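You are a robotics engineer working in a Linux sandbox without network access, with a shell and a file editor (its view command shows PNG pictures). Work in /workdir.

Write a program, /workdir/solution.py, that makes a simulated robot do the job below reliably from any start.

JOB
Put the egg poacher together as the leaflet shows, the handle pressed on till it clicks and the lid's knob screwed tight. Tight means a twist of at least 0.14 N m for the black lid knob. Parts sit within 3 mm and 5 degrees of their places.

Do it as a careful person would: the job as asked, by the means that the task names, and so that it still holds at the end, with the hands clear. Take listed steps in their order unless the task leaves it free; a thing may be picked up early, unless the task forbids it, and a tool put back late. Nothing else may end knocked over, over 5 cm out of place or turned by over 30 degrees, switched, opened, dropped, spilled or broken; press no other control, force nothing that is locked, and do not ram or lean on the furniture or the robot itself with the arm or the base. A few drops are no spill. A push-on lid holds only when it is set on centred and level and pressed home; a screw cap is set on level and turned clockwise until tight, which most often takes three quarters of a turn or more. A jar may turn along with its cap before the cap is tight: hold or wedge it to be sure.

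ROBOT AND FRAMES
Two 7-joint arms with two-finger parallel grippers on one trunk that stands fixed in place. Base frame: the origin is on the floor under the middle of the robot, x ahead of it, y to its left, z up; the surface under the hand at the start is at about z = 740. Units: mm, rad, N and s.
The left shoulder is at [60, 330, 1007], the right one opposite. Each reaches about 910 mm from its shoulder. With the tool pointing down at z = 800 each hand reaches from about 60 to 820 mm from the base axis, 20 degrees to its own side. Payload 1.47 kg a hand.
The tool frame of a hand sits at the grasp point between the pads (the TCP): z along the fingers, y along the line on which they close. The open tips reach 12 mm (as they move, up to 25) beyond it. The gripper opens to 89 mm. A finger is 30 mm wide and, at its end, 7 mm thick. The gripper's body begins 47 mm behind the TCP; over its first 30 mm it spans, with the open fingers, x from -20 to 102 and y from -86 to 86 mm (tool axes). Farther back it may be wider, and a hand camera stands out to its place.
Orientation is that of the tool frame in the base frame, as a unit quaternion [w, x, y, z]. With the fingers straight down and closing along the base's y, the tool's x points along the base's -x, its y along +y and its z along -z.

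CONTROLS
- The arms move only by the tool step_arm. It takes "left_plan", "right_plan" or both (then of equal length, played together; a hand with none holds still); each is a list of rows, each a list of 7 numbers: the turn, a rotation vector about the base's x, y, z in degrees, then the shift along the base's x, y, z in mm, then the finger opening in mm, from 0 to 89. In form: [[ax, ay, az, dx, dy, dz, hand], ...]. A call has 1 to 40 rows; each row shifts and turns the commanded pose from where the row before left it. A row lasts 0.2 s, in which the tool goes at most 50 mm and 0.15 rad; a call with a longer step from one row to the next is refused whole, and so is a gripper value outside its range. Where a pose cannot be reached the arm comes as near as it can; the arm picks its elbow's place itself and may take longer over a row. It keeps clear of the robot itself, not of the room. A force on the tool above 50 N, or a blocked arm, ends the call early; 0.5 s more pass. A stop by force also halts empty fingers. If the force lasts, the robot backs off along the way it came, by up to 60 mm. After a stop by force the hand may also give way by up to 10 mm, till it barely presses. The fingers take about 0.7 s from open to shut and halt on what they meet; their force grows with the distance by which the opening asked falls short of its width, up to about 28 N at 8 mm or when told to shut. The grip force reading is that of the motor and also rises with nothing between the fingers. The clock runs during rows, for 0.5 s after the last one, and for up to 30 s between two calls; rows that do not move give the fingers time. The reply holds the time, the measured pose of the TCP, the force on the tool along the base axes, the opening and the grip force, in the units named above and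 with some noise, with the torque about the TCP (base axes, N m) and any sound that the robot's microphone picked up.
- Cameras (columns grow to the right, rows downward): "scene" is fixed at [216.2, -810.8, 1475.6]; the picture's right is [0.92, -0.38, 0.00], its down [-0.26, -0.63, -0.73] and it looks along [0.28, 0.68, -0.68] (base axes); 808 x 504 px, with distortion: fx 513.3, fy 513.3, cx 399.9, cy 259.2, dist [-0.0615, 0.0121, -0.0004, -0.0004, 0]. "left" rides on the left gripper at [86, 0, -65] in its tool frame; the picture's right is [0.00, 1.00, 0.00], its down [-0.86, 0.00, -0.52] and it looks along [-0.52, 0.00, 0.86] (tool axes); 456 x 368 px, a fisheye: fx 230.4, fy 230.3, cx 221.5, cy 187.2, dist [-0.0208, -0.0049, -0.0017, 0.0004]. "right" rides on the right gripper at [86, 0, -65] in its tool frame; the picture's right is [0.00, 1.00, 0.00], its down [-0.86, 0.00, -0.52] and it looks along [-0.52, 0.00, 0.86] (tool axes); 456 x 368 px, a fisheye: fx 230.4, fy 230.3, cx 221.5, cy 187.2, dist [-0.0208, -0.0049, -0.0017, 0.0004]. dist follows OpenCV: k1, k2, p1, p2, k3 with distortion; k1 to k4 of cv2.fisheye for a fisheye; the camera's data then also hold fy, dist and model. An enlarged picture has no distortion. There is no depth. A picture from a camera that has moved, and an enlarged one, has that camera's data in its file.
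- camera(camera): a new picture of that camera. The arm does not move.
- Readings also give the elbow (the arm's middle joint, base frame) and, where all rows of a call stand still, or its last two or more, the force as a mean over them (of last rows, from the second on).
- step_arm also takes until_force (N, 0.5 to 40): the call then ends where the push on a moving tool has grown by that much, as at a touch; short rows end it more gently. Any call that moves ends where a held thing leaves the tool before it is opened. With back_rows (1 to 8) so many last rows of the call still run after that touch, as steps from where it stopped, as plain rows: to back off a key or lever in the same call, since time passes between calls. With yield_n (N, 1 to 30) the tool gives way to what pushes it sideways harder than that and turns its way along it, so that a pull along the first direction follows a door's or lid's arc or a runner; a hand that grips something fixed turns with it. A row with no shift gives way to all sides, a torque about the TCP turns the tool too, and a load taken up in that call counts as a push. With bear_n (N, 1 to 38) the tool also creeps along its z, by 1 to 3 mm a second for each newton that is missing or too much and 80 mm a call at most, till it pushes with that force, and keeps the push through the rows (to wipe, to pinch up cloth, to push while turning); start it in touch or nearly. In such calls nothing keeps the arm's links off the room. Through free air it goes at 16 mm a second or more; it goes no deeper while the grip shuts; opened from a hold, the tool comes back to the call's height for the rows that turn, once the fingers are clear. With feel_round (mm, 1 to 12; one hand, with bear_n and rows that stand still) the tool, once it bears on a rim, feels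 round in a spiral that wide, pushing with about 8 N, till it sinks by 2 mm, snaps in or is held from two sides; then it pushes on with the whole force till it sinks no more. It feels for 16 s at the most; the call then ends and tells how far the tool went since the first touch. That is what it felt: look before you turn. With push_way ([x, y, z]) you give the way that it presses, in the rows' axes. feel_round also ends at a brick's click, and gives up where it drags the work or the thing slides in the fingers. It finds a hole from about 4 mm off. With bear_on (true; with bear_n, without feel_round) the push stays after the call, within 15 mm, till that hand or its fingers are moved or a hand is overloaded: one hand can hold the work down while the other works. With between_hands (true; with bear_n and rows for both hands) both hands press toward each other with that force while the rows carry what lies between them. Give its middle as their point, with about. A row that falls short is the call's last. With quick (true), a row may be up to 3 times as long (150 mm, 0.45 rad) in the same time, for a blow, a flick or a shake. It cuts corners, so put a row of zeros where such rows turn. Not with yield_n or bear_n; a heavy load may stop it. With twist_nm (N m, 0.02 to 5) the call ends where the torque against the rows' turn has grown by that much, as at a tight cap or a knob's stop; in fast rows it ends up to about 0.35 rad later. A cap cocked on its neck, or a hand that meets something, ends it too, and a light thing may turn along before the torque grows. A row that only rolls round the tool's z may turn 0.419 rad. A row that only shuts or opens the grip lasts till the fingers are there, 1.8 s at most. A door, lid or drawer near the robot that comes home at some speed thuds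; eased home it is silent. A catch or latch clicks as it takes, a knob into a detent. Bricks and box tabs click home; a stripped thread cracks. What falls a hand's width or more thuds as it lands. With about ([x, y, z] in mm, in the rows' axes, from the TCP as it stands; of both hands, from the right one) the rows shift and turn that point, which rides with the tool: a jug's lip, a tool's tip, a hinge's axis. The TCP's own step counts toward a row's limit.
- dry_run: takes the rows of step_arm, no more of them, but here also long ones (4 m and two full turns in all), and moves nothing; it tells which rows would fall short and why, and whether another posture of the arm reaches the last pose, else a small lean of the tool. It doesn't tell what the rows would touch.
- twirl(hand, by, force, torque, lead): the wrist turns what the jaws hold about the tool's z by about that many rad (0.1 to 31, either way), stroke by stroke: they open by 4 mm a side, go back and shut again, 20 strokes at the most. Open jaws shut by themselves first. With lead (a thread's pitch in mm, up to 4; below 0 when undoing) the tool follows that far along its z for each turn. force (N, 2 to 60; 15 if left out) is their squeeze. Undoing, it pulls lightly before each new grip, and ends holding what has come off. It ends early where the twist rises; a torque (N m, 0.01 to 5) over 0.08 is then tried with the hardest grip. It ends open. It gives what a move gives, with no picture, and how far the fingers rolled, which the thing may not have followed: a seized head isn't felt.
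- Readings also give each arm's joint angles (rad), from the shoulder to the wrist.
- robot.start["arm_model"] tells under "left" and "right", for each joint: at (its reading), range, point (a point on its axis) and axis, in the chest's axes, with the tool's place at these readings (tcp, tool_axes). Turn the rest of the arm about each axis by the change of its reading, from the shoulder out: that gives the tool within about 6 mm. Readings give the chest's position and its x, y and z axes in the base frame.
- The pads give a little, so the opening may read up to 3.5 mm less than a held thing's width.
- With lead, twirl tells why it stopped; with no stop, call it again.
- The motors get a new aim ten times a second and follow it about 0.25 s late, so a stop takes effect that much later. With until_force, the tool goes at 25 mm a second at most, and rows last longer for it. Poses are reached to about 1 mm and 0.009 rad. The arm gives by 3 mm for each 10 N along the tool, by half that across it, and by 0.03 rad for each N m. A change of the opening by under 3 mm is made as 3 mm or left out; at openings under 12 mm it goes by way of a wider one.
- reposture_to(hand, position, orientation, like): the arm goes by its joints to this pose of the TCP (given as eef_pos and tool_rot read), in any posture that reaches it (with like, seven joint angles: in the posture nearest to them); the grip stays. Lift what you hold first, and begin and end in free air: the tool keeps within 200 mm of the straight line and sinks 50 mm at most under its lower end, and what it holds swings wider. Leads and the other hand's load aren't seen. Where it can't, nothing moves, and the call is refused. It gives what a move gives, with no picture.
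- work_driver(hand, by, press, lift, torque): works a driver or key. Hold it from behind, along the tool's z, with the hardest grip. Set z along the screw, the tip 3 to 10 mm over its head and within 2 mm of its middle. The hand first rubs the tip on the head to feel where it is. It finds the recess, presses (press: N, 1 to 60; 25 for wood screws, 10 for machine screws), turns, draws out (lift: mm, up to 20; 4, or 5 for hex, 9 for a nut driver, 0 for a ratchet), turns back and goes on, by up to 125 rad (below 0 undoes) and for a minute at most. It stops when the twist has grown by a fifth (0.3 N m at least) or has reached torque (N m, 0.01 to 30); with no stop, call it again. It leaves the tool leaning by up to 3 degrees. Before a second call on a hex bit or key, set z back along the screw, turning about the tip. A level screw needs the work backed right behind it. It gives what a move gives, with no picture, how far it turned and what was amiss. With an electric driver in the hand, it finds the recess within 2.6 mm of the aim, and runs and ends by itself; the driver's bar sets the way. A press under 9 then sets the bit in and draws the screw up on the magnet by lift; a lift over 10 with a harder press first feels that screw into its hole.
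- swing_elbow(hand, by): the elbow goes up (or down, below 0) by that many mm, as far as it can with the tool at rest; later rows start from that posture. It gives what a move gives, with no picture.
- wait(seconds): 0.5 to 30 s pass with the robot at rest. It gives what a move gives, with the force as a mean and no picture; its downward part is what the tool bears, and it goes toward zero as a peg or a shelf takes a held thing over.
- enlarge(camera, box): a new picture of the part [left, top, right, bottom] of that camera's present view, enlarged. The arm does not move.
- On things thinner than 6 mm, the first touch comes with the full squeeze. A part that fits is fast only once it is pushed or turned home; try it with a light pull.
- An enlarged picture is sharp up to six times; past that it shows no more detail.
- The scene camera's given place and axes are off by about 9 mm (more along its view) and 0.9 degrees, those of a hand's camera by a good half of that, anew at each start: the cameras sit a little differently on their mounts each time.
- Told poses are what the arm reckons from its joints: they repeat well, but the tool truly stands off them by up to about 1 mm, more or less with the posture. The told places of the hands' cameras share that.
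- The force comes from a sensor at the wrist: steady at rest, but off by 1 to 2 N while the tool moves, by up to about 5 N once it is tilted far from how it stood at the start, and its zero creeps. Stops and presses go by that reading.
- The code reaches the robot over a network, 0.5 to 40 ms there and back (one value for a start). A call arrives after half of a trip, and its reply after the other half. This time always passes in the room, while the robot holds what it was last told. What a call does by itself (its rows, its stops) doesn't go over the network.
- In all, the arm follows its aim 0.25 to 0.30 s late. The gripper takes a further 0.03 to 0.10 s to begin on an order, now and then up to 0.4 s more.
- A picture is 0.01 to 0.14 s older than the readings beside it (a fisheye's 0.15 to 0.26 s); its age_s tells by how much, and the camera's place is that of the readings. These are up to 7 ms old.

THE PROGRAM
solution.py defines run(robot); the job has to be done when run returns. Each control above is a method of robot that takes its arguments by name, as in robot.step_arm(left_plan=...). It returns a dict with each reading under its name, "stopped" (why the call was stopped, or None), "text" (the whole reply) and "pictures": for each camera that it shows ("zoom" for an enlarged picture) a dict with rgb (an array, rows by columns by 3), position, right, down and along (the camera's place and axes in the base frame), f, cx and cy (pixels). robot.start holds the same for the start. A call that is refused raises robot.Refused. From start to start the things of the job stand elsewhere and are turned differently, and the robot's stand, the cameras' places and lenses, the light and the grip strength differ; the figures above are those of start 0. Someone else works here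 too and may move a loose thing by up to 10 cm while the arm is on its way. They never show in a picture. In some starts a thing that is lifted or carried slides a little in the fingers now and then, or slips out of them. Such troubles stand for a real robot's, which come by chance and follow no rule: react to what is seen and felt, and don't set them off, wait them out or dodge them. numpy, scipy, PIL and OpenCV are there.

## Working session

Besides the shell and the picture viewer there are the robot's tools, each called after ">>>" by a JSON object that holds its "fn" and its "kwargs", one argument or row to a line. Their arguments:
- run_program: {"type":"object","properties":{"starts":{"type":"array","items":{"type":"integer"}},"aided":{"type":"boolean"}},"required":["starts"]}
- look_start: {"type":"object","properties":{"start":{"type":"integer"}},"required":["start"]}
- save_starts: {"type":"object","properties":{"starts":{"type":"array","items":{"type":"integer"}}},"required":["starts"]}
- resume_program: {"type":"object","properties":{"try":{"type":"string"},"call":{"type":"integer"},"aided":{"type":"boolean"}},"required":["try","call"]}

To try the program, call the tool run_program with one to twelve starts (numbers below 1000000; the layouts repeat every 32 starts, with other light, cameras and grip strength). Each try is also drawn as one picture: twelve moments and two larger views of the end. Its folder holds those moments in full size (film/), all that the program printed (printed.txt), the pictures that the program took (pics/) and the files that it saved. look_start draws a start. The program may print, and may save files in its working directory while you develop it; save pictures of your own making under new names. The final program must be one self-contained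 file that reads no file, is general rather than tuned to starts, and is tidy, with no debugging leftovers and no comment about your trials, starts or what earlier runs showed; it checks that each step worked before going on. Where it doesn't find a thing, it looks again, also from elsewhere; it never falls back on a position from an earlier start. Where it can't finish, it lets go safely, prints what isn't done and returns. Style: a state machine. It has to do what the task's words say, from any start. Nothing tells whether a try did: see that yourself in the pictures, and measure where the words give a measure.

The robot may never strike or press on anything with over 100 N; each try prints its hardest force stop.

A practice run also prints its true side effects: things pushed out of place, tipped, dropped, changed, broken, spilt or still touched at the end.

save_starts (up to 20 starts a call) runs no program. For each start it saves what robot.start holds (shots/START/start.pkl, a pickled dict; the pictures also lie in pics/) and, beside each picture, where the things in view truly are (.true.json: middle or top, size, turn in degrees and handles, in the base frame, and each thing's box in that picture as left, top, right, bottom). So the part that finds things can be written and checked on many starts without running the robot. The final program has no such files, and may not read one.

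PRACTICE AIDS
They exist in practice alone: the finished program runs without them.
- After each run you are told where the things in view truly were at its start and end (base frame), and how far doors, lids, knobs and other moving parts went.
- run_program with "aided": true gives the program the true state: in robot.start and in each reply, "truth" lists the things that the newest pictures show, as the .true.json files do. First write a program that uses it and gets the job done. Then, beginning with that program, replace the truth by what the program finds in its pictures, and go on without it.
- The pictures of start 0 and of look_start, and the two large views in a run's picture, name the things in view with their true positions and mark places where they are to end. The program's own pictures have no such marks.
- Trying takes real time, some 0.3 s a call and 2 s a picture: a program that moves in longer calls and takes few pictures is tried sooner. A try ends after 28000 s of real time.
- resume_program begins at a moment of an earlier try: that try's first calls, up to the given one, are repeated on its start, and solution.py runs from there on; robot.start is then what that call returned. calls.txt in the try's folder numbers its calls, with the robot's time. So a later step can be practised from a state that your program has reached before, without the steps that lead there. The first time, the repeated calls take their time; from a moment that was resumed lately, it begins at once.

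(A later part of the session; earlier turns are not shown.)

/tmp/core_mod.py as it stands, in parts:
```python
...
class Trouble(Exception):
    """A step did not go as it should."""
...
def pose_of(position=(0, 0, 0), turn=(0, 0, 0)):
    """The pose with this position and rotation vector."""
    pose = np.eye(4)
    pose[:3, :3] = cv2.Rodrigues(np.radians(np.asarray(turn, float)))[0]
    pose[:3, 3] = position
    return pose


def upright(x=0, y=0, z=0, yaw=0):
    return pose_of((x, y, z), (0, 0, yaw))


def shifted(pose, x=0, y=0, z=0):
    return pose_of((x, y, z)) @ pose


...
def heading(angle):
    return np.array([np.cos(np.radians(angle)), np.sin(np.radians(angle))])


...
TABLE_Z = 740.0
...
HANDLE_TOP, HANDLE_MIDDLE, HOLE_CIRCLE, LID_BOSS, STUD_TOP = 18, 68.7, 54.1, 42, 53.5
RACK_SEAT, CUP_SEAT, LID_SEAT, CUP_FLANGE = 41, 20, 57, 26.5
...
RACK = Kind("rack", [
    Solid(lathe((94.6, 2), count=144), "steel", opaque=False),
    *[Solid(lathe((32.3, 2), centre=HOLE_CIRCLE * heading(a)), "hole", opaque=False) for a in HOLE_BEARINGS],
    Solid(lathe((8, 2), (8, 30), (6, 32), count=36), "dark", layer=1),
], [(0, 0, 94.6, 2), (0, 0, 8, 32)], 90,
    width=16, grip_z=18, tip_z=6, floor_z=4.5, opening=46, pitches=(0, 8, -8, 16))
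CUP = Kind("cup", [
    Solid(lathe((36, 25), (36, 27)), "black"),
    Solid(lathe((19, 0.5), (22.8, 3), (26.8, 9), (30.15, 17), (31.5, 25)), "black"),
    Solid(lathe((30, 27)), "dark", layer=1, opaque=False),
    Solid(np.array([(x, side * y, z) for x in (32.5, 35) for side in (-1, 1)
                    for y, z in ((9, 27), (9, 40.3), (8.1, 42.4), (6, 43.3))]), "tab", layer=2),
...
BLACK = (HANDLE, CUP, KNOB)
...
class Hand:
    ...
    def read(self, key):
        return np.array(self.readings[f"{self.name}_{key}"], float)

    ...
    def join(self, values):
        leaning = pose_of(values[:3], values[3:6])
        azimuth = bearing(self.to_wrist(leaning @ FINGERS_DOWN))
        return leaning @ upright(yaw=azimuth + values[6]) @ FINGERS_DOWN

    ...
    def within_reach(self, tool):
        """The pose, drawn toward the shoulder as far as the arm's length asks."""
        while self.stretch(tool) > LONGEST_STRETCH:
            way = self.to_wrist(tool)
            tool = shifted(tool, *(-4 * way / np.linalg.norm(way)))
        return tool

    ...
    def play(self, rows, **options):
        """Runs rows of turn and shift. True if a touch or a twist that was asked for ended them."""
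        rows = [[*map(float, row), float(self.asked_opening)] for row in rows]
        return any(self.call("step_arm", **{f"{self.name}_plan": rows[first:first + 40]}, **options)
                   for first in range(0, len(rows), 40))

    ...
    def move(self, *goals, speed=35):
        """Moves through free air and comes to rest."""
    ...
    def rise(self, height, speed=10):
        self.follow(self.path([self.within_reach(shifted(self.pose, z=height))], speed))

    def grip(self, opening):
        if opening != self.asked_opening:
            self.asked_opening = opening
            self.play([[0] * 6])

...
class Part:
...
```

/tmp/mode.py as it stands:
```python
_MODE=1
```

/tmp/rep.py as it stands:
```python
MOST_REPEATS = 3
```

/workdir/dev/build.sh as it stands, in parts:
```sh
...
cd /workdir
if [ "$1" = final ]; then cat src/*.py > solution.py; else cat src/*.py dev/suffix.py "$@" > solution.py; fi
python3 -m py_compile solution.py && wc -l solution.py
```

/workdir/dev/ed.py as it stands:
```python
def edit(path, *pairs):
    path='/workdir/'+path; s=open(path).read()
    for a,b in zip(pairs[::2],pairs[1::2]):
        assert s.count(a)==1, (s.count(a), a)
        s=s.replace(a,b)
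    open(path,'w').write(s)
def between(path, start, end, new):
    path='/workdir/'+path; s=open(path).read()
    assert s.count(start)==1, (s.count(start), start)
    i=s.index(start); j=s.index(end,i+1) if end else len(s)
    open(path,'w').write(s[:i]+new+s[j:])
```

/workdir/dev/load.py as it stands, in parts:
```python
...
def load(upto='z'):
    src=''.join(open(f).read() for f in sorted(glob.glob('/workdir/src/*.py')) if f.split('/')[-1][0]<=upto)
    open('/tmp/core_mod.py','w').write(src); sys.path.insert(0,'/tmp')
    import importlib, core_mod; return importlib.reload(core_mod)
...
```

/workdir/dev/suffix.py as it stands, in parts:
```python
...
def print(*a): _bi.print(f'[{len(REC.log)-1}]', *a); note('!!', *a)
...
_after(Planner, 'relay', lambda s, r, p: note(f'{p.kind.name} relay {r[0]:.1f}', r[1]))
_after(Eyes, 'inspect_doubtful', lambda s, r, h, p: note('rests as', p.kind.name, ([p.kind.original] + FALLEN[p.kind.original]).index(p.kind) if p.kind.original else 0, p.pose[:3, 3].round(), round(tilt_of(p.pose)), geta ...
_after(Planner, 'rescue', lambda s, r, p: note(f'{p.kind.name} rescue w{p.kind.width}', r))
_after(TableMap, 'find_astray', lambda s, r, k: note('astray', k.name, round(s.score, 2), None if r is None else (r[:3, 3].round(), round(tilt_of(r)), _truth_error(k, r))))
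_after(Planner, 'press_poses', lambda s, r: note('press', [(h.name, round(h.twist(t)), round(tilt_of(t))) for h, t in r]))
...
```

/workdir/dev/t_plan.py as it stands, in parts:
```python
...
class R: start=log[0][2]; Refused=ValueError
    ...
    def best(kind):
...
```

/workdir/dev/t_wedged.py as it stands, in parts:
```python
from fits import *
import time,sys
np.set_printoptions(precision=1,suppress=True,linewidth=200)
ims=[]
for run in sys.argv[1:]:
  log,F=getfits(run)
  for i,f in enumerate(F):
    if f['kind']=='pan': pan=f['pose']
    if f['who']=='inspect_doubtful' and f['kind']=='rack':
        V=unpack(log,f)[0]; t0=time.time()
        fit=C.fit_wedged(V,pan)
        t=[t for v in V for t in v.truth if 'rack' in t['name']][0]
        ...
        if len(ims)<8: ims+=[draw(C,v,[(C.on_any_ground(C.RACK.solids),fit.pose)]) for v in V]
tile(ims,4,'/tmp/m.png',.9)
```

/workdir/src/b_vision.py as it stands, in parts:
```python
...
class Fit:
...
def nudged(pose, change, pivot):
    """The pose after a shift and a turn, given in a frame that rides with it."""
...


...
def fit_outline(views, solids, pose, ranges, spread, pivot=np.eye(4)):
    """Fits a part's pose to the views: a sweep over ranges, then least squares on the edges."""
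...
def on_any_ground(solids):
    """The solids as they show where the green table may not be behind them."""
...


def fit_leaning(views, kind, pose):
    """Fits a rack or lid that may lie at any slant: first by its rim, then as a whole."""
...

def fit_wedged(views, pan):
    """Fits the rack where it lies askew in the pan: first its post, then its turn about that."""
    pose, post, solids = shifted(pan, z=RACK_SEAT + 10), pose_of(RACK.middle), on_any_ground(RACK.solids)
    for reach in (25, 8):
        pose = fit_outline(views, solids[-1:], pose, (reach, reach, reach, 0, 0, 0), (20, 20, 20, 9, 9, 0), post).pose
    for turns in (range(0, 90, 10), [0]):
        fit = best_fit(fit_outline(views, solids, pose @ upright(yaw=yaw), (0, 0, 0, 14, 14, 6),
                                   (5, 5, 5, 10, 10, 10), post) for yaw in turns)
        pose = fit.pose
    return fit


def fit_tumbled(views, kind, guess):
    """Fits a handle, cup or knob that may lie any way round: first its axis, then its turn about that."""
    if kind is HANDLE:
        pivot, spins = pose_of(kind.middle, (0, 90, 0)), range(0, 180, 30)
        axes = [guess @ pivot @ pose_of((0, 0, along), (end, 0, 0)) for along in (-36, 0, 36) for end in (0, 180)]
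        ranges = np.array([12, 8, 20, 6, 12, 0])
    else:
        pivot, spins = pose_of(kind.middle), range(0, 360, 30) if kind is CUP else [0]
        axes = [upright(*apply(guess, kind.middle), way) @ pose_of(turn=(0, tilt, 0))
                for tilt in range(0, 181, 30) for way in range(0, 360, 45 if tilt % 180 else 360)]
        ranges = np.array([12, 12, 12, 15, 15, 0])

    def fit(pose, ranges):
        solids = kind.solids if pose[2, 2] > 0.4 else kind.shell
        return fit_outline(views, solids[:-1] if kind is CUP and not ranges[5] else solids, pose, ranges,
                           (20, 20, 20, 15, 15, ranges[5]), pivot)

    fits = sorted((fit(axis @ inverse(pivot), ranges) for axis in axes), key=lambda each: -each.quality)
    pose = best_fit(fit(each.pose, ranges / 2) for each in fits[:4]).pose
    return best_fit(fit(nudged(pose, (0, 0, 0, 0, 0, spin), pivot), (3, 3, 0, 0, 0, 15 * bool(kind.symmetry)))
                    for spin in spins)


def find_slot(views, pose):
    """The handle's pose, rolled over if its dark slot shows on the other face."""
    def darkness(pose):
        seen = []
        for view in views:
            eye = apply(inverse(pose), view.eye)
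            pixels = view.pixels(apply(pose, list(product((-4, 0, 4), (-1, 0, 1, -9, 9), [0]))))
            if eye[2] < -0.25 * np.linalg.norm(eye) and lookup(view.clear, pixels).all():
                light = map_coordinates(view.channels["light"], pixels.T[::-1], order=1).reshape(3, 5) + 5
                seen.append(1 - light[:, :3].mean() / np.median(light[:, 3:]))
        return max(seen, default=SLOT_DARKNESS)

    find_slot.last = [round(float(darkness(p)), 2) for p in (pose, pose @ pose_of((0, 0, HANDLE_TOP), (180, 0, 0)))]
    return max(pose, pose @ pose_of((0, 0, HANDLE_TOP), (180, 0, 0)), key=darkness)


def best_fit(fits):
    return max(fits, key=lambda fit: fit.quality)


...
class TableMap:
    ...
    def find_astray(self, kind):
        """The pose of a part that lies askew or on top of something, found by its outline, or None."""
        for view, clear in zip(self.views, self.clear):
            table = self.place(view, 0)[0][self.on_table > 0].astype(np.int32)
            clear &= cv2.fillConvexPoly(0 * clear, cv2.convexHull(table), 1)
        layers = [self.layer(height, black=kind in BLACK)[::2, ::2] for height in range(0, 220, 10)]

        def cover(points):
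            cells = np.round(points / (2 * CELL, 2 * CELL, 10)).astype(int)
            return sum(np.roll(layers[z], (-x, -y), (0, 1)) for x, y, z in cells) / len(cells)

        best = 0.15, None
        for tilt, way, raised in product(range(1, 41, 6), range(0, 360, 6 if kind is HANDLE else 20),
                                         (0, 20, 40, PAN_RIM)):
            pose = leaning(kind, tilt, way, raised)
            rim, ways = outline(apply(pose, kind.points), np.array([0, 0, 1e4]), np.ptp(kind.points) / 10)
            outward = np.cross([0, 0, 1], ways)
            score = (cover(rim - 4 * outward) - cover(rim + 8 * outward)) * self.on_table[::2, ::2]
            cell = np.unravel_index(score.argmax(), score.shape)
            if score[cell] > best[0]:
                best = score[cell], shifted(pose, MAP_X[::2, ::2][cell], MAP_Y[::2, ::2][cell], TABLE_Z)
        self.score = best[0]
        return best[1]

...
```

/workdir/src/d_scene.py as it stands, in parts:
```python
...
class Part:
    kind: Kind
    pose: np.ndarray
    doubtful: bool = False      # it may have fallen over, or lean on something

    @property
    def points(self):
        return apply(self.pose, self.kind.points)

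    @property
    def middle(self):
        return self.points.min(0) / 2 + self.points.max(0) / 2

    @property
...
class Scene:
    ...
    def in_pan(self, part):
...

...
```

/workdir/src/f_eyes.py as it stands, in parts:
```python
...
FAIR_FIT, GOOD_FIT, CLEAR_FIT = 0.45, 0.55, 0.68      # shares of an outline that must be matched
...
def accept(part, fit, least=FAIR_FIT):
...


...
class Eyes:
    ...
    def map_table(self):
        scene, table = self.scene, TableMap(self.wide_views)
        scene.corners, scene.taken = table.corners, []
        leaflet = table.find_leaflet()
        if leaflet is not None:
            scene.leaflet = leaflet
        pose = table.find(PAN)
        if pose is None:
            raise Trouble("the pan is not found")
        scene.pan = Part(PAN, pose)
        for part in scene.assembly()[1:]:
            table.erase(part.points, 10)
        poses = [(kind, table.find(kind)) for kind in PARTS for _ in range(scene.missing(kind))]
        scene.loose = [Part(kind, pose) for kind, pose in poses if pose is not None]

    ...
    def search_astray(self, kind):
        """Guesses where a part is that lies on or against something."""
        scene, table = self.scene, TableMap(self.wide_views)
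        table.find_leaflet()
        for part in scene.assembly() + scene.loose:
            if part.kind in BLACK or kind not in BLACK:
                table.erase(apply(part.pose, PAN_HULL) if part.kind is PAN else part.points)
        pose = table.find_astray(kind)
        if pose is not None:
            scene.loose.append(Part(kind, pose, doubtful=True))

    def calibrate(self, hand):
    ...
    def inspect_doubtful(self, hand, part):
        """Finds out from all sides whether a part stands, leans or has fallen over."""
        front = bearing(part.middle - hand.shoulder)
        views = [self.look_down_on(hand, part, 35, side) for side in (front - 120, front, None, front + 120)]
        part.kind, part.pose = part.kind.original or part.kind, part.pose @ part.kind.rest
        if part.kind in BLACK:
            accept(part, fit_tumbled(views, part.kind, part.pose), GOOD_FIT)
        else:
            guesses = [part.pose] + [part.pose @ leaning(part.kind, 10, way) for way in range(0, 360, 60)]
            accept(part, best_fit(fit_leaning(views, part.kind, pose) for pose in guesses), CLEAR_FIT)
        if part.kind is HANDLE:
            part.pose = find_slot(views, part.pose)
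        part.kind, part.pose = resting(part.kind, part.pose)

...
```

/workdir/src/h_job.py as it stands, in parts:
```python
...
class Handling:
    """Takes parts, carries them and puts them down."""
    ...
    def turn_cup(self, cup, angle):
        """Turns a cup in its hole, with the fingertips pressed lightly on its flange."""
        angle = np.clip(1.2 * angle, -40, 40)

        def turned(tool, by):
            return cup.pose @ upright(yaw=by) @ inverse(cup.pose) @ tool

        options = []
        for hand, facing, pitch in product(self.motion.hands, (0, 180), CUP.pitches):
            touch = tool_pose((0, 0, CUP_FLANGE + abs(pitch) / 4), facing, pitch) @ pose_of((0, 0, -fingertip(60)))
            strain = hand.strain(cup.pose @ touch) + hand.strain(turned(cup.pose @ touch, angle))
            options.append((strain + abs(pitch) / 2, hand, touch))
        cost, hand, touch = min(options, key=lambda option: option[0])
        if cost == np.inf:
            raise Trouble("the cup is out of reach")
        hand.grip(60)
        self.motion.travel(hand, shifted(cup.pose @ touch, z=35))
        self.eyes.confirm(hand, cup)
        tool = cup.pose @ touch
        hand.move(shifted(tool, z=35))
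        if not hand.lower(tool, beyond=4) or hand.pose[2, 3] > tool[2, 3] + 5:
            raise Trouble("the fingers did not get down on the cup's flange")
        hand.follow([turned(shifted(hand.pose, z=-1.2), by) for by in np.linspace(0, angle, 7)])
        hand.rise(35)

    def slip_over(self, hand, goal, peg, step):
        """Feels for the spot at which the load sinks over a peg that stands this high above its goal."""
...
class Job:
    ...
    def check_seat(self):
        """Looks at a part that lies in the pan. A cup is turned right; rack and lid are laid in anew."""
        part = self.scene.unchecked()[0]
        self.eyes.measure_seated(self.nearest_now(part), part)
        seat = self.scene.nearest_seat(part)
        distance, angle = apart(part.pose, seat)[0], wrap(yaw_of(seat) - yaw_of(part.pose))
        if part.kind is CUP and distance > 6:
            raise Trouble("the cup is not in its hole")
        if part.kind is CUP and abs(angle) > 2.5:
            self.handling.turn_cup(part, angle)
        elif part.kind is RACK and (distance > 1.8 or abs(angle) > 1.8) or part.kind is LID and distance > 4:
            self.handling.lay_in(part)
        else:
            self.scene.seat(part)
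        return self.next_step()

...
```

```bash
cd /workdir/dev; cat > tmp_e.py <<'EOF'
from ed import *
edit('src/f_eyes.py',
'''            accept(part, best_fit(fit_leaning(views, part.kind, pose) for pose in guesses), CLEAR_FIT)
''','''            fits = [fit_leaning(views, part.kind, pose) for pose in guesses]
            if part.kind is RACK and self.scene.in_pan(part):
                fits.append(fit_wedged(views, self.scene.pan.pose))
            accept(part, best_fit(fits), CLEAR_FIT)
''')
edit('src/d_scene.py',
'''    doubtful: bool = False      # it may have fallen over, or lean on something
''','''    doubtful: bool = False      # it may have fallen over, or lean on something
    pressed: bool = False       # the fingertips have pressed it into its seat
''')
edit('src/h_job.py',
'''        if part.kind is CUP and abs(angle) > 2.5:
''','''        if part.kind is CUP and (abs(angle) > 2.5 or distance > 2.6 and not part.pressed):
''',
'''        hand.rise(35)
''','''        hand.rise(35)
        cup.pressed = True
''')
EOF
python3 tmp_e.py
cat > x_wedge2.py <<'EOF'

# development only: lets rack and lid fall a little beside their seats
_ll = Handling.lower_load; _W = [None]
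def _a(self, hand, goal):
    if _W[0] is None: _W[0] = np.random.default_rng(int(REC.start['pictures']['scene']['rgb'].sum()) + _SALT)
    name = hand.load.kind.name
    if _LEFT.get(name) and goal[2, 3] > TABLE_Z + 10:
        _LEFT[name] -= 1
        off = _W[0].uniform(5, 45)
        hand.move(hand.within_reach(shifted(hand.pose, *(off * heading(_W[0].uniform(0, 360)))))); hand.grip(hand.load.kind.width + 14); hand.play([[0] * 6] * 3)
        raise Trouble(f'TEST {name} {_LEFT[name]} off {off:.0f}')
    return _ll(self, hand, goal)
Handling.lower_load = _a
EOF
cd ..; echo "_SALT=1; _LEFT={'rack':2,'lid':2}; _LAST='SEAT_LID'" > /tmp/mode.py;  dev/build.sh /tmp/mode.py dev/x_wedge2.py dev/x_skip.py dev/x_stop.py /tmp/rep.py
```

```text
2278 solution.py
```

>>> {"fn": "run_program", "kwargs": {
  "starts": [164,165,168,169,174,175],
  "aided": true
}}

```text
start 164: the program ran to its end; ended at 1468 s after 826 calls; force stops 0; side effects: none; picture: runs/045_start164/film.png
truly, at the start (base frame, mm): steel poaching pan middle [596.0, -47.0, 772.0], turned -48.0 degrees; cup rack middle [669.0, -316.0, 756.0], turned -96.0 degrees; black poaching cup middle [737.0, -10.0, 761.0], turned -9.0 degrees; black poaching cup middle [680.0, 217.0, 761.0], turned 12.0 degrees; black poaching cup middle [637.0, 495.0, 761.0], turned 55.0 degrees; black poaching cup middle [518.0, 408.0, 761.0], turned -3.0 degrees; glass poacher lid middle [483.0, 233.0, 766.0], turned -98.0 degrees; black lid knob middle [792.0, -149.0, 754.0], turned 65.0 degrees; clip-on pan handle middle [433.0, -504.0, 749.0], turned 154.0 degrees
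truly, at the end (base frame, mm): steel poaching pan middle [596.0, -48.0, 772.0], turned -48.0 degrees; cup rack middle [581.0, -31.0, 797.0], turned -138.0 degrees; black poaching cup middle [526.0, -27.0, 781.0], turned 177.0 degrees; black poaching cup middle [635.0, -33.0, 781.0], turned -3.0 degrees; black poaching cup middle [583.0, 24.0, 781.0], turned 87.0 degrees; black poaching cup middle [578.0, -86.0, 781.0], turned -93.0 degrees; glass poacher lid middle [581.0, -30.0, 823.0], turned 169.0 degrees; black lid knob middle [792.0, -149.0, 754.0], turned 65.0 degrees; clip-on pan handle middle [433.0, -504.0, 749.0], turned 154.0 degrees
[74] SEAT_RACK: TEST rack 1 off 20
[116] STAND_UP: the rack is not where it was expected
[163] STAND_UP: the rack is not where it was expected
[210] STAND_UP: the rack is not where it was expected
[331] SEAT_RACK: TEST rack 0 off 18
[581] SEAT_LID: TEST lid 1 off 13
[711] SEAT_LID: TEST lid 0 off 29
[826] The egg poacher is put together.
[826] end; cpu 245

start 165: the program ran to its end; ended at 1337 s after 737 calls; force stops 0; side effects: none; picture: runs/045_start165/film.png
truly, at the start (base frame, mm): steel poaching pan middle [605.0, -49.0, 772.0], turned -50.0 degrees; cup rack middle [578.0, -283.0, 756.0], turned -90.0 degrees; black poaching cup middle [733.0, 182.0, 761.0], turned 159.0 degrees; black poaching cup middle [735.0, 308.0, 761.0], turned 96.0 degrees; black poaching cup middle [762.0, 453.0, 761.0], turned 56.0 degrees; black poaching cup middle [324.0, 277.0, 761.0], turned -22.0 degrees; glass poacher lid middle [559.0, 224.0, 766.0], turned -86.0 degrees; black lid knob middle [733.0, -322.0, 754.0], turned -176.0 degrees; clip-on pan handle middle [491.0, -538.0, 749.0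], turned -53.0 degrees
truly, at the end (base frame, mm): steel poaching pan middle [604.0, -48.0, 772.0], turned -50.0 degrees; cup rack middle [588.0, -29.0, 797.0], turned -50.0 degrees; black poaching cup middle [535.0, -26.0, 781.0], turned 175.0 degrees; black poaching cup middle [594.0, 24.0, 781.0], turned 85.0 degrees; black poaching cup middle [643.0, -35.0, 781.0], turned -5.0 degrees; black poaching cup middle [584.0, -84.0, 781.0], turned -96.0 degrees; glass poacher lid middle [588.0, -30.0, 823.0], turned 60.0 degrees; black lid knob middle [733.0, -322.0, 754.0], turned -176.0 degrees; clip-on pan handle middle [491.0, -538.0, 749.0], turned -53.0 degrees
[82] SEAT_RACK: TEST rack 1 off 14
[186] SEAT_RACK: TEST rack 0 off 28
[414] SEAT_LID: TEST lid 1 off 28
[521] SEAT_LID: TEST lid 0 off 23
[571] STAND_UP: the lid is not where it was expected
[619] STAND_UP: the lid is not where it was expected
[737] The egg poacher is put together.
[737] end; cpu 197

start 168: the program ran to its end; ended at 1198 s after 673 calls; force stops 0; side effects: none; picture: runs/045_start168/film.png
truly, at the start (base frame, mm): steel poaching pan middle [594.0, -59.0, 772.0], turned -48.0 degrees; cup rack middle [574.0, -243.0, 756.0], turned -42.0 degrees; black poaching cup middle [728.0, 132.0, 761.0], turned -31.0 degrees; black poaching cup middle [703.0, 297.0, 761.0], turned -16.0 degrees; black poaching cup middle [818.0, 366.0, 761.0], turned -176.0 degrees; black poaching cup middle [466.0, 389.0, 761.0], turned 142.0 degrees; glass poacher lid middle [536.0, 215.0, 766.0], turned -88.0 degrees; black lid knob middle [852.0, -270.0, 754.0], turned -53.0 degrees; clip-on pan handle middle [574.0, -430.0, 749.0], turned -13.0 degrees
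truly, at the end (base frame, mm): steel poaching pan middle [594.0, -59.0, 772.0], turned -48.0 degrees; cup rack middle [578.0, -41.0, 797.0], turned -138.0 degrees; black poaching cup middle [632.0, -44.0, 781.0], turned -3.0 degrees; black poaching cup middle [576.0, -95.0, 781.0], turned -93.0 degrees; black poaching cup middle [525.0, -39.0, 781.0], turned 179.0 degrees; black poaching cup middle [581.0, 11.0, 781.0], turned 87.0 degrees; glass poacher lid middle [577.0, -43.0, 823.0], turned 146.0 degrees; black lid knob middle [852.0, -270.0, 754.0], turned -53.0 degrees; clip-on pan handle middle [574.0, -430.0, 749.0], turned -13.0 degrees
[83] SEAT_RACK: TEST rack 1 off 36
[198] SEAT_RACK: TEST rack 0 off 24
[445] SEAT_LID: TEST lid 1 off 36
[552] SEAT_LID: TEST lid 0 off 23
[673] The egg poacher is put together.
[673] end; cpu 177

start 169: the program ran to its end; ended at 1340 s after 774 calls; force stops 0; side effects: none; picture: runs/045_start169/film.png
truly, at the start (base frame, mm): steel poaching pan middle [661.0, -107.0, 772.0], turned -51.0 degrees; cup rack middle [562.0, -305.0, 756.0], turned -87.0 degrees; black poaching cup middle [765.0, 84.0, 761.0], turned -55.0 degrees; black poaching cup middle [854.0, 218.0, 761.0], turned 95.0 degrees; black poaching cup middle [737.0, 413.0, 761.0], turned -49.0 degrees; black poaching cup middle [539.0, 389.0, 761.0], turned 41.0 degrees; glass poacher lid middle [598.0, 181.0, 766.0], turned -81.0 degrees; black lid knob middle [739.0, -441.0, 754.0], turned 81.0 degrees; clip-on pan handle middle [561.0, -514.0, 749.0], turned -13.0 degrees
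truly, at the end (base frame, mm): steel poaching pan middle [660.0, -106.0, 772.0], turned -51.0 degrees; cup rack middle [645.0, -88.0, 797.0], turned 129.0 degrees; black poaching cup middle [641.0, -142.0, 781.0], turned -96.0 degrees; black poaching cup middle [700.0, -93.0, 781.0], turned -7.0 degrees; black poaching cup middle [650.0, -35.0, 781.0], turned 84.0 degrees; black poaching cup middle [590.0, -82.0, 781.0], turned 173.0 degrees; glass poacher lid middle [645.0, -88.0, 823.0], turned 74.0 degrees; black lid knob middle [739.0, -441.0, 754.0], turned 81.0 degrees; clip-on pan handle middle [561.0, -514.0, 749.0], turned -13.0 degrees
[84] SEAT_RACK: TEST rack 1 off 28
[188] SEAT_RACK: stopped in row 6 (right hand): the held thing left the tool; the commanded pose is now the measured one
[239] SEAT_RACK: TEST rack 0 off 9
[530] SEAT_LID: TEST lid 1 off 22
[635] SEAT_LID: TEST lid 0 off 38
[774] The egg poacher is put together.
[774] end; cpu 174

start 174: the program ran to its end; ended at 1324 s after 754 calls; force stops 0; side effects: none; picture: runs/045_start174/film.png
truly, at the start (base frame, mm): steel poaching pan middle [596.0, 53.0, 772.0], turned -48.0 degrees; cup rack middle [573.0, -141.0, 756.0], turned -43.0 degrees; black poaching cup middle [682.0, 145.0, 761.0], turned -12.0 degrees; black poaching cup middle [739.0, 434.0, 761.0], turned 28.0 degrees; black poaching cup middle [643.0, 556.0, 761.0], turned 55.0 degrees; black poaching cup middle [527.0, 563.0, 761.0], turned 153.0 degrees; glass poacher lid middle [535.0, 310.0, 766.0], turned -92.0 degrees; black lid knob middle [763.0, -164.0, 754.0], turned -73.0 degrees; clip-on pan handle middle [700.0, -409.0, 749.0], turned -70.0 degrees
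truly, at the end (base frame, mm): steel poaching pan middle [595.0, 52.0, 772.0], turned -48.0 degrees; cup rack middle [580.0, 70.0, 797.0], turned -47.0 degrees; black poaching cup middle [526.0, 71.0, 781.0], turned 177.0 degrees; black poaching cup middle [635.0, 68.0, 781.0], turned -2.0 degrees; black poaching cup middle [576.0, 17.0, 781.0], turned -92.0 degrees; black poaching cup middle [583.0, 123.0, 781.0], turned 88.0 degrees; glass poacher lid middle [579.0, 69.0, 823.0], turned 45.0 degrees; black lid knob middle [763.0, -164.0, 754.0], turned -73.0 degrees; clip-on pan handle middle [700.0, -409.0, 749.0], turned -70.0 degrees
[81] SEAT_RACK: TEST rack 1 off 16
[141] STAND_UP: stopped in row 12 (right hand): the held thing left the tool; the commanded pose is now the measured one
[193] SEAT_RACK: TEST rack 0 off 35
[467] SEAT_LID: TEST lid 1 off 34
[579] SEAT_LID: TEST lid 0 off 29
[638] STAND_UP: the lid is not where it was expected
[656] STAND_UP: the lid is not where it was expected
[754] The egg poacher is put together.
[754] end; cpu 189

start 175: the program ran to its end; ended at 1366 s after 783 calls; force stops 0; side effects: none; picture: runs/045_start175/film.png
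truly, at the start (base frame, mm): steel poaching pan middle [595.0, -2.0, 772.0], turned -47.0 degrees; cup rack middle [477.0, -190.0, 756.0], turned -74.0 degrees; black poaching cup middle [736.0, 116.0, 761.0], turned -11.0 degrees; black poaching cup middle [840.0, 312.0, 761.0], turned -81.0 degrees; black poaching cup middle [680.0, 419.0, 761.0], turned -179.0 degrees; black poaching cup middle [373.0, 455.0, 761.0], turned -62.0 degrees; glass poacher lid middle [565.0, 255.0, 766.0], turned -90.0 degrees; black lid knob middle [609.0, -419.0, 754.0], turned -102.0 degrees; clip-on pan handle middle [815.0, -304.0, 749.0], turned 28.0 degrees
truly, at the end (base frame, mm): steel poaching pan middle [595.0, -2.0, 772.0], turned -47.0 degrees; cup rack middle [580.0, 16.0, 797.0], turned -137.0 degrees; black poaching cup middle [633.0, 13.0, 781.0], turned -1.0 degrees; black poaching cup middle [577.0, -39.0, 781.0], turned -92.0 degrees; black poaching cup middle [580.0, 69.0, 781.0], turned 87.0 degrees; black poaching cup middle [526.0, 17.0, 781.0], turned 177.0 degrees; glass poacher lid middle [579.0, 15.0, 823.0], turned 0.0 degrees; black lid knob middle [609.0, -419.0, 754.0], turned -102.0 degrees; clip-on pan handle middle [815.0, -304.0, 749.0], turned 28.0 degrees
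[70] SEAT_RACK: stopped in row 5 (left hand): the held thing left the tool; the commanded pose is now the measured one
[113] SEAT_RACK: TEST rack 1 off 26
[237] SEAT_RACK: TEST rack 0 off 37
[502] SEAT_LID: TEST lid 1 off 36
[592] SEAT_LID: the lid is not where it was expected
[605] STAND_UP: the lid is not where it was expected
[659] SEAT_LID: TEST lid 0 off 41
[783] The egg poacher is put together.
[783] end; cpu 187
```

```bash
cd /workdir/runs; for r in 164 165 174; do echo == $r; grep -h "tilted \[(\|astray\|inspect_doubtful\|!!\|rescue" 045_start$r/notes.txt | cut -c1-190; done
```

```text
== 164
[74] !! SEAT_RACK: TEST rack 1 off 20
[102] tilted [('cup rack', [573.0, -34.0, 811.0], 33)]
[106] astray rack 0.32 (array([580., -75., 842.]), 25, 'err [  5.8 -47.7  45.7] yaw 40.0 tilt 33/25')
[116]   fit#9 inspect_doubtful rack q 0.28 n 2530 moved [-6.2 -3.3  1.2] [-6.2 13.   3.4] err [ 1.9 -0.5 -3.6] yaw -4.2 tilt 33/21
[116] !! STAND_UP: the rack is not where it was expected
[149] tilted [('cup rack', [573.0, -34.0, 811.0], 33)]
[153] astray rack 0.34 (array([585., -25., 740.]), 1, 'err [ 12.3   9.1 -55.4] yaw -20.0 tilt 33/1')
[163]   fit#13 inspect_doubtful rack q 0.34 n 506 moved [-0.9 -0.9 -1.4] [ 0.4  1.9 -0.7] err [ -6.4  -1.5 -12.8] yaw -2.3 tilt 33/12
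[163] !! STAND_UP: the rack is not where it was expected
[194] tilted [('cup rack', [573.0, -34.0, 811.0], 33)]
[198] astray rack 0.33 (array([585., -25., 740.]), 1, 'err [ 12.1   8.8 -55.4] yaw -10.0 tilt 33/1')
[210]   fit#17 inspect_doubtful rack q 0.27 n 580 moved [-3.5 -3.5  3.2] [-10.1   8.7  -0. ] err [-0.2 -0.9 -4.3] yaw 9.5 tilt 33/23
[210] !! STAND_UP: the rack is not where it was expected
[237] tilted [('cup rack', [573.0, -34.0, 811.0], 33)]
[241] astray rack 0.3 (array([575., -40., 809.]), 19, 'err [ 7.2 -6.  13. ] yaw -40.0 tilt 33/19')
[252]   fit#21 inspect_doubtful rack q 0.75 n 2674 moved [-5.4  4.1  4. ] [ 9.  11.7  7.4] err [-0.2  0.1 -0.4] yaw 4.9 tilt 33/33
[252] rack rescue w16 left f345 p20 a0 s0 -> [340.   0.] yaw 30
[331] !! SEAT_RACK: TEST rack 0 off 18
[356] tilted [('cup rack', [585.0, -30.0, 809.0], 29)]
[360] astray rack 0.32 (array([585., -25., 740.]), 1, 'err [  0.1   4.8 -53.4] yaw -7.0 tilt 29/1')
[371]   fit#33 inspect_doubtful rack q 0.73 n 730 moved [-0.  0.  0.] [-0.  0. -0.] err [-0.3 -1.  -0.2] yaw 0.3 tilt 29/29
[371] rack rescue w16 left f45 p0 a0 s0 -> [340.   0.] yaw -90
[416] tilted [('cup rack', [585.0, -30.0, 809.0], 29), ('cup rack', [585.0, -30.0, 839.0], 29)]
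[581] !! SEAT_LID: TEST lid 1 off 13
[614] astray lid 0.32 (array([580., -30., 743.]), 7, 'err [  0.1  -4.9 -60.4] tilt 1/7')
[627]   fit#85 inspect_doubtful lid q 0.99 n 368 moved [ 0.1 -0.   0. ] [0.  0.1 0.4] err [-0.4 -0.9 -0.9] tilt 1/1
[627] lid rescue w26 right f255 p0 a0 s0 -> [400. 120.] yaw 150
[711] !! SEAT_LID: TEST lid 0 off 29
[744] astray lid 0.4 (array([595., -55., 796.]), 1, 'err [ 1.6  1.3 -6.9]')
[754]   fit#96 inspect_doubtful lid q 0.91 n 740 moved [-0.2  0.  -0.6] [-0.1 -0.3 -3.4] err [-0.7 -0.1 -0.8]
[754] lid rescue w26 left f0 p0 a0 s0 -> [400. 120.] yaw -30
[826] !! The egg poacher is put together.
[826] !! end; cpu 245
== 165
[82] !! SEAT_RACK: TEST rack 1 off 14
[110] tilted [('cup rack', [594.0, -31.0, 809.0], 21)]
[114] astray rack 0.3 (array([595., -25., 740.]), 1, 'err [  1.1   5.8 -53.4] yaw -10.0 tilt 21/1')
[124]   fit#9 inspect_doubtful rack q 0.75 n 354 moved [0.  0.1 0. ] [ 0.  0. -0.] err [-3.8 -2.9 -3.2] yaw 0.4 tilt 21/20
[124] rack rescue w16 left f45 p0 a0 s0 -> [370.  30.] yaw -90
[166] tilted [('cup rack', [594.0, -31.0, 809.0], 21), ('cup rack', [593.0, -30.0, 838.0], 21)]
[186] !! SEAT_RACK: TEST rack 0 off 28
[216] astray rack 0.3 (array([580., -10., 814.]), 7, 'err [11.   2.7  9.4] yaw 20.0 tilt 0/7')
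[226]   fit#22 inspect_doubtful rack q 0.89 n 2549 moved [ 0.2  0.1 -0.8] [ -0.7   0.  -19.4] err [-0.5  0.2  2.4] yaw 0.5
[226] rack rescue w16 left f105 p0 a0 s0 -> [370.  30.] yaw -150
[414] !! SEAT_LID: TEST lid 1 off 28
[444] astray lid 0.39 (array([570.,  -5., 796.]), 1, 'err [-1.6  2.7 -6.9]')
[454]   fit#69 inspect_doubtful lid q 0.84 n 854 moved [ 0.2 -0.2 -0.3] [0.2 0.3 1.3] err [0.4 0.5 2.3]
[454] lid rescue w26 right f180 p0 a0 s0 -> [370.  60.] yaw -120
[521] !! SEAT_LID: TEST lid 0 off 23
[556] tilted [('glass poacher lid', [575.0, -42.0, 830.0], 5)]
[560] astray lid 0.37 (array([585., -30., 732.]), 1, 'err [  9.6  12.2 -70.9] tilt 5/1')
[571]   fit#80 inspect_doubtful lid q 0.25 n 288 moved [-1.   1.1  1.7] [ 0.1 -0.2 -4.6] err [  3.7  -8.2 -43.1] tilt 5/19
[571] !! STAND_UP: the lid is not where it was expected
[605] tilted [('glass poacher lid', [575.0, -42.0, 830.0], 5)]
[609] astray lid 0.37 (array([585., -30., 732.]), 1, 'err [ 10.4  11.8 -70.9] tilt 5/1')
[619]   fit#83 inspect_doubtful lid q 0.20 n 202 moved [ 0.8 -1.3 -1.1] [ -0.4  -0.  -15. ] err [  5.5  11.3 -29.5] tilt 5/14
[619] !! STAND_UP: the lid is not where it was expected
[653] tilted [('glass poacher lid', [575.0, -42.0, 830.0], 5)]
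[657] astray lid 0.33 (array([570., -30., 818.]), 13, 'err [-9.6 15.9 13.8] tilt 5/13')
[667]   fit#86 inspect_doubtful lid q 0.79 n 849 moved [ 0.  -0.  -0.2] [ 0.1 -0.1 -0.7] err [0.4 0.6 1.2] tilt 5/5
[667] lid rescue w26 left f15 p0 a0 s0 -> [370.  60.] yaw -60
[710] tilted [('glass poacher lid', [575.0, -42.0, 830.0], 5), ('glass poacher lid', [575.0, -40.0, 859.0], 5)]
[737] !! The egg poacher is put together.
[737] !! end; cpu 197
== 174
[81] !! SEAT_RACK: TEST rack 1 off 16
[109] tilted [('cup rack', [584.0, 68.0, 809.0], 29)]
[114] astray rack 0.23 (array([590., 105., 815.]), 37, 'err [ 7.7 46.5 19.1] yaw 43.0 tilt 29/37')
[126]   fit#9 inspect_doubtful rack q 0.79 n 2713 moved [-0.1  0.1  0.5] [-0.4  0.5 -0.1] err [1.4 0.8 0. ] yaw -0.2 tilt 29/29
[126] rack rescue w16 right f30 p0 a0 s0 -> [400. -90.] yaw 0
[141] !! STAND_UP: stopped in row 12 (right hand): the held thing left the tool; the commanded pose is now the measured one
[173] tilted [('cup rack', [584.0, 68.0, 809.0], 29), ('cup rack', [585.0, 67.0, 839.0], 29)]
[193] !! SEAT_RACK: TEST rack 0 off 35
[230] astray rack 0.28 (array([610.,  80., 823.]), 13, 'err [ 0.4 -0.8 18.9] yaw -22.0 tilt 0/13')
[242]   fit#21 inspect_doubtful rack q 0.83 n 2470 moved [-0.7 -0.  -0.1] [-0.2 -0.4 22.4] err [ 1.   0.2 -0.5] yaw 0.5
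[242] rack rescue w16 left f45 p0 a0 s0 -> [400. -90.] yaw -90
[467] !! SEAT_LID: TEST lid 1 off 34
[508] astray lid 0.35 (array([545.,  70., 796.]), 1, 'err [ 1.4  2.2 -6.9]')
[519]   fit#74 inspect_doubtful lid q 0.86 n 808 moved [ 0.1 -0.  -0.3] [ 0.   0.3 -0.4] err [ 1.4  0.3 -0.2]
[519] lid rescue w26 left f60 p0 a0 s0 -> [400. -90.] yaw -120
[579] !! SEAT_LID: TEST lid 0 off 29
[617] tilted [('glass poacher lid', [569.0, 53.0, 829.0], 11)]
[623] astray lid 0.34 (array([570.,  50., 807.]), 7, 'err [ 2.6 -0.2  4.6] tilt 11/7')
[634]   fit#85 inspect_doubtful lid q 0.84 n 832 moved [-0.1 -0.1  0.2] [-0.2 -0.3  1.4] err [ 0.9  0.2 -0.3] tilt 11/11
[634] lid rescue w26 left f300 p0 a0 s0 -> [400. -90.] yaw 0
[638] !! STAND_UP: the lid is not where it was expected
[652]   fit#87 inspect_doubtful lid q 0.83 n 829 moved [-0.2 -0.2  0.2] [ 0.2 -0.4 -2.9] err [ 1.1  0.3 -0.2] tilt 11/11
[652] lid rescue w26 left f30 p0 a0 s0 -> [400. -90.] yaw -90
[656] !! STAND_UP: the lid is not where it was expected
[670]   fit#89 inspect_doubtful lid q 0.84 n 829 moved [0.1 0.1 0.2] [ 0.1  0.4 -1.4] err [ 1.1  0.3 -0.3] tilt 11/11
[670] lid rescue w26 left f90 p0 a0 s0 -> [400. -90.] yaw -150
[754] !! The egg poacher is put together.
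[754] !! end; cpu 189
```

```bash
cd /workdir/dev; cat > tmp_e.py <<'EOF'
from ed import *
between('src/b_vision.py','def fit_wedged(','def fit_tumbled(','''def fit_wedged(views, pan):
    """Fits the rack where it lies askew in the pan: first its post, then its turn about that."""
    pose, post, solids = shifted(pan, z=RACK_SEAT + 10), pose_of(RACK.middle), on_any_ground(RACK.solids)
    for ranges in ((25, 25, 25, 0, 0, 0), (3, 3, 0, 30, 30, 0), (5, 5, 5, 0, 0, 0)):
        pose = fit_outline(views, solids[-1:], pose, ranges, (20, 20, 20, 20, 20, 0), post).pose
    for turns in (range(0, 90, 10), [0]):
        fit = best_fit(fit_outline(views, solids, nudged(pose, (0, 0, 0, 0, 0, turn), post),
                                   (0, 0, 0, 14, 14, 6), (5, 5, 5, 10, 10, 10), post) for turn in turns)
        pose = fit.pose
    return fit


''')
edit('src/f_eyes.py',
'''        if pose is not None:
            scene.loose.append(Part(kind, pose, doubtful=True))
''','''        if pose is None:
            return
        part = Part(kind, pose, doubtful=True)
        if kind not in BLACK and scene.in_pan(part) and part.on_table:
            part.pose = upright(*pose[:2, 3], TABLE_Z + LID_SEAT)
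        scene.loose.append(part)
''')
EOF
python3 tmp_e.py; python3 t_wedged.py 045_start164 045_start165 045_start168 045_start169 045_start174 045_start175
```

```text
045_start164 9 8s q 0.77 was 0.28 [0.2 0.6 0.5] 33 33 0
045_start164 13 8s q 0.77 was 0.34 [0.3 0.3 0.9] 33 33 0
045_start164 17 8s q 0.78 was 0.27 [0.5 0.2 1.1] 33 33 5
045_start164 21 9s q 0.75 was 0.75 [0.3 0.4 0.6] 33 33 0
045_start164 33 8s q 0.81 was 0.73 [-0.8 -0.9  0.5] 30 29 0
045_start165 9 7s q 0.85 was 0.75 [-0.5  0.2  3.2] 21 21 3
045_start165 22 7s q 0.89 was 0.89 [-0.5  0.2  3.4] 0 0 0
045_start168 9 7s q 0.19 was 0.89 [ 31.   12.4 -22.2] 0 0 16
045_start168 22 7s q 0.83 was 0.83 [0.  1.  3.5] 0 0 0
045_start169 9 6s q 0.85 was 0.85 [ 0.7 -0.3  1.7] 0 0 0
045_start169 25 6s q 0.85 was 0.85 [-0.4 -0.7  1.9] 32 32 0
045_start174 9 8s q 0.79 was 0.79 [1.  1.  0.9] 29 29 0
045_start174 21 7s q 0.22 was 0.83 [-27.5  10.9   3. ] 3 0 -32
045_start175 11 6s q 0.84 was 0.84 [-1.9  1.   1. ] 0 0 0
045_start175 24 6s q 0.87 was 0.87 [-1.4  1.4  0.9] 19 18 0
```

```bash
cd /workdir/dev; cat > tmp_e.py <<'EOF'
from ed import *
edit('src/b_vision.py',
'''    find_slot.last = [round(float(darkness(p)), 2) for p in (pose, pose @ pose_of((0, 0, HANDLE_TOP), (180, 0, 0)))]
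''','',
'''        self.score = best[0]
''','')
edit('dev/suffix.py', "round(s.score, 2), ", "", ", getattr(find_slot, 'last', '')", "")
EOF
python3 tmp_e.py
cat > lint.py <<'EOF'
import ast,re,glob,collections
src=''.join(open(f).read() for f in sorted(glob.glob('/workdir/src/*.py')))
tree=ast.parse(src); words=collections.Counter(re.findall(r'[A-Za-z_]\w*',src))
for n in ast.walk(tree):
    names=[]
    if isinstance(n,(ast.FunctionDef,ast.ClassDef)): names=[n.name]
    elif isinstance(n,ast.Name) and isinstance(n.ctx,ast.Store): names=[n.id]
    elif isinstance(n,ast.Attribute) and isinstance(n.ctx,ast.Store): names=[n.attr]
    elif isinstance(n,ast.alias): names=[n.asname or n.name]
    for x in names:
        if words[x]==1: print('once',x,getattr(n,'lineno',''))
for f in ast.walk(tree):
    if isinstance(f,ast.FunctionDef):
        st={n.id for n in ast.walk(f) if isinstance(n,ast.Name) and isinstance(n.ctx,ast.Store)}|{a.arg for a in f.args.args}
        ld={n.id for n in ast.walk(f) if isinstance(n,ast.Name) and isinstance(n.ctx,ast.Load)}
        if st-ld-{'_','self'}: print('unused in',f.name,st-ld-{'_','self'})
L=[len(l) for l in src.splitlines()]; print(len(L),'lines; >110:',sum(l>110 for l in L),'max',max(L))
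for i,l in enumerate(src.splitlines(),1):
    if len(l)>112: print(i,len(l),l[:70])
EOF
python3 lint.py; cd ..; cp -r src dev/src_046; dev/build.sh
```

```text
once __post_init__ 1502
once stand_up 1997
once make_room 2021
once hook_handle 2030
once press_handle 2045
once seat_rack 2068
once seat_cup 2072
once seat_lid 2076
once check_seat 2080
once set_knob 2096
once screw_knob 2110
once recover 2136
unused in erase {'clear'}
2160 lines; >110: 12 max 116
536 114         axes = [guess @ pivot @ pose_of((0, 0, along), (end, 0, 0)) fo
774 113             return map_coordinates(layer, ((cells[:, :2] - [MAP_X[0, 0
918 114             count = 1 + int(max(np.linalg.norm(there[:3] - here[:3]) /
1803 113         """Takes a part for seating, after a relay if need be. Gives t
1824 116         """Lays the rack, a cup or the lid in the pan. A cup drops the
1846 115             touch = tool_pose((0, 0, CUP_FLANGE + abs(pitch) / 4), fac
2256 solution.py
```

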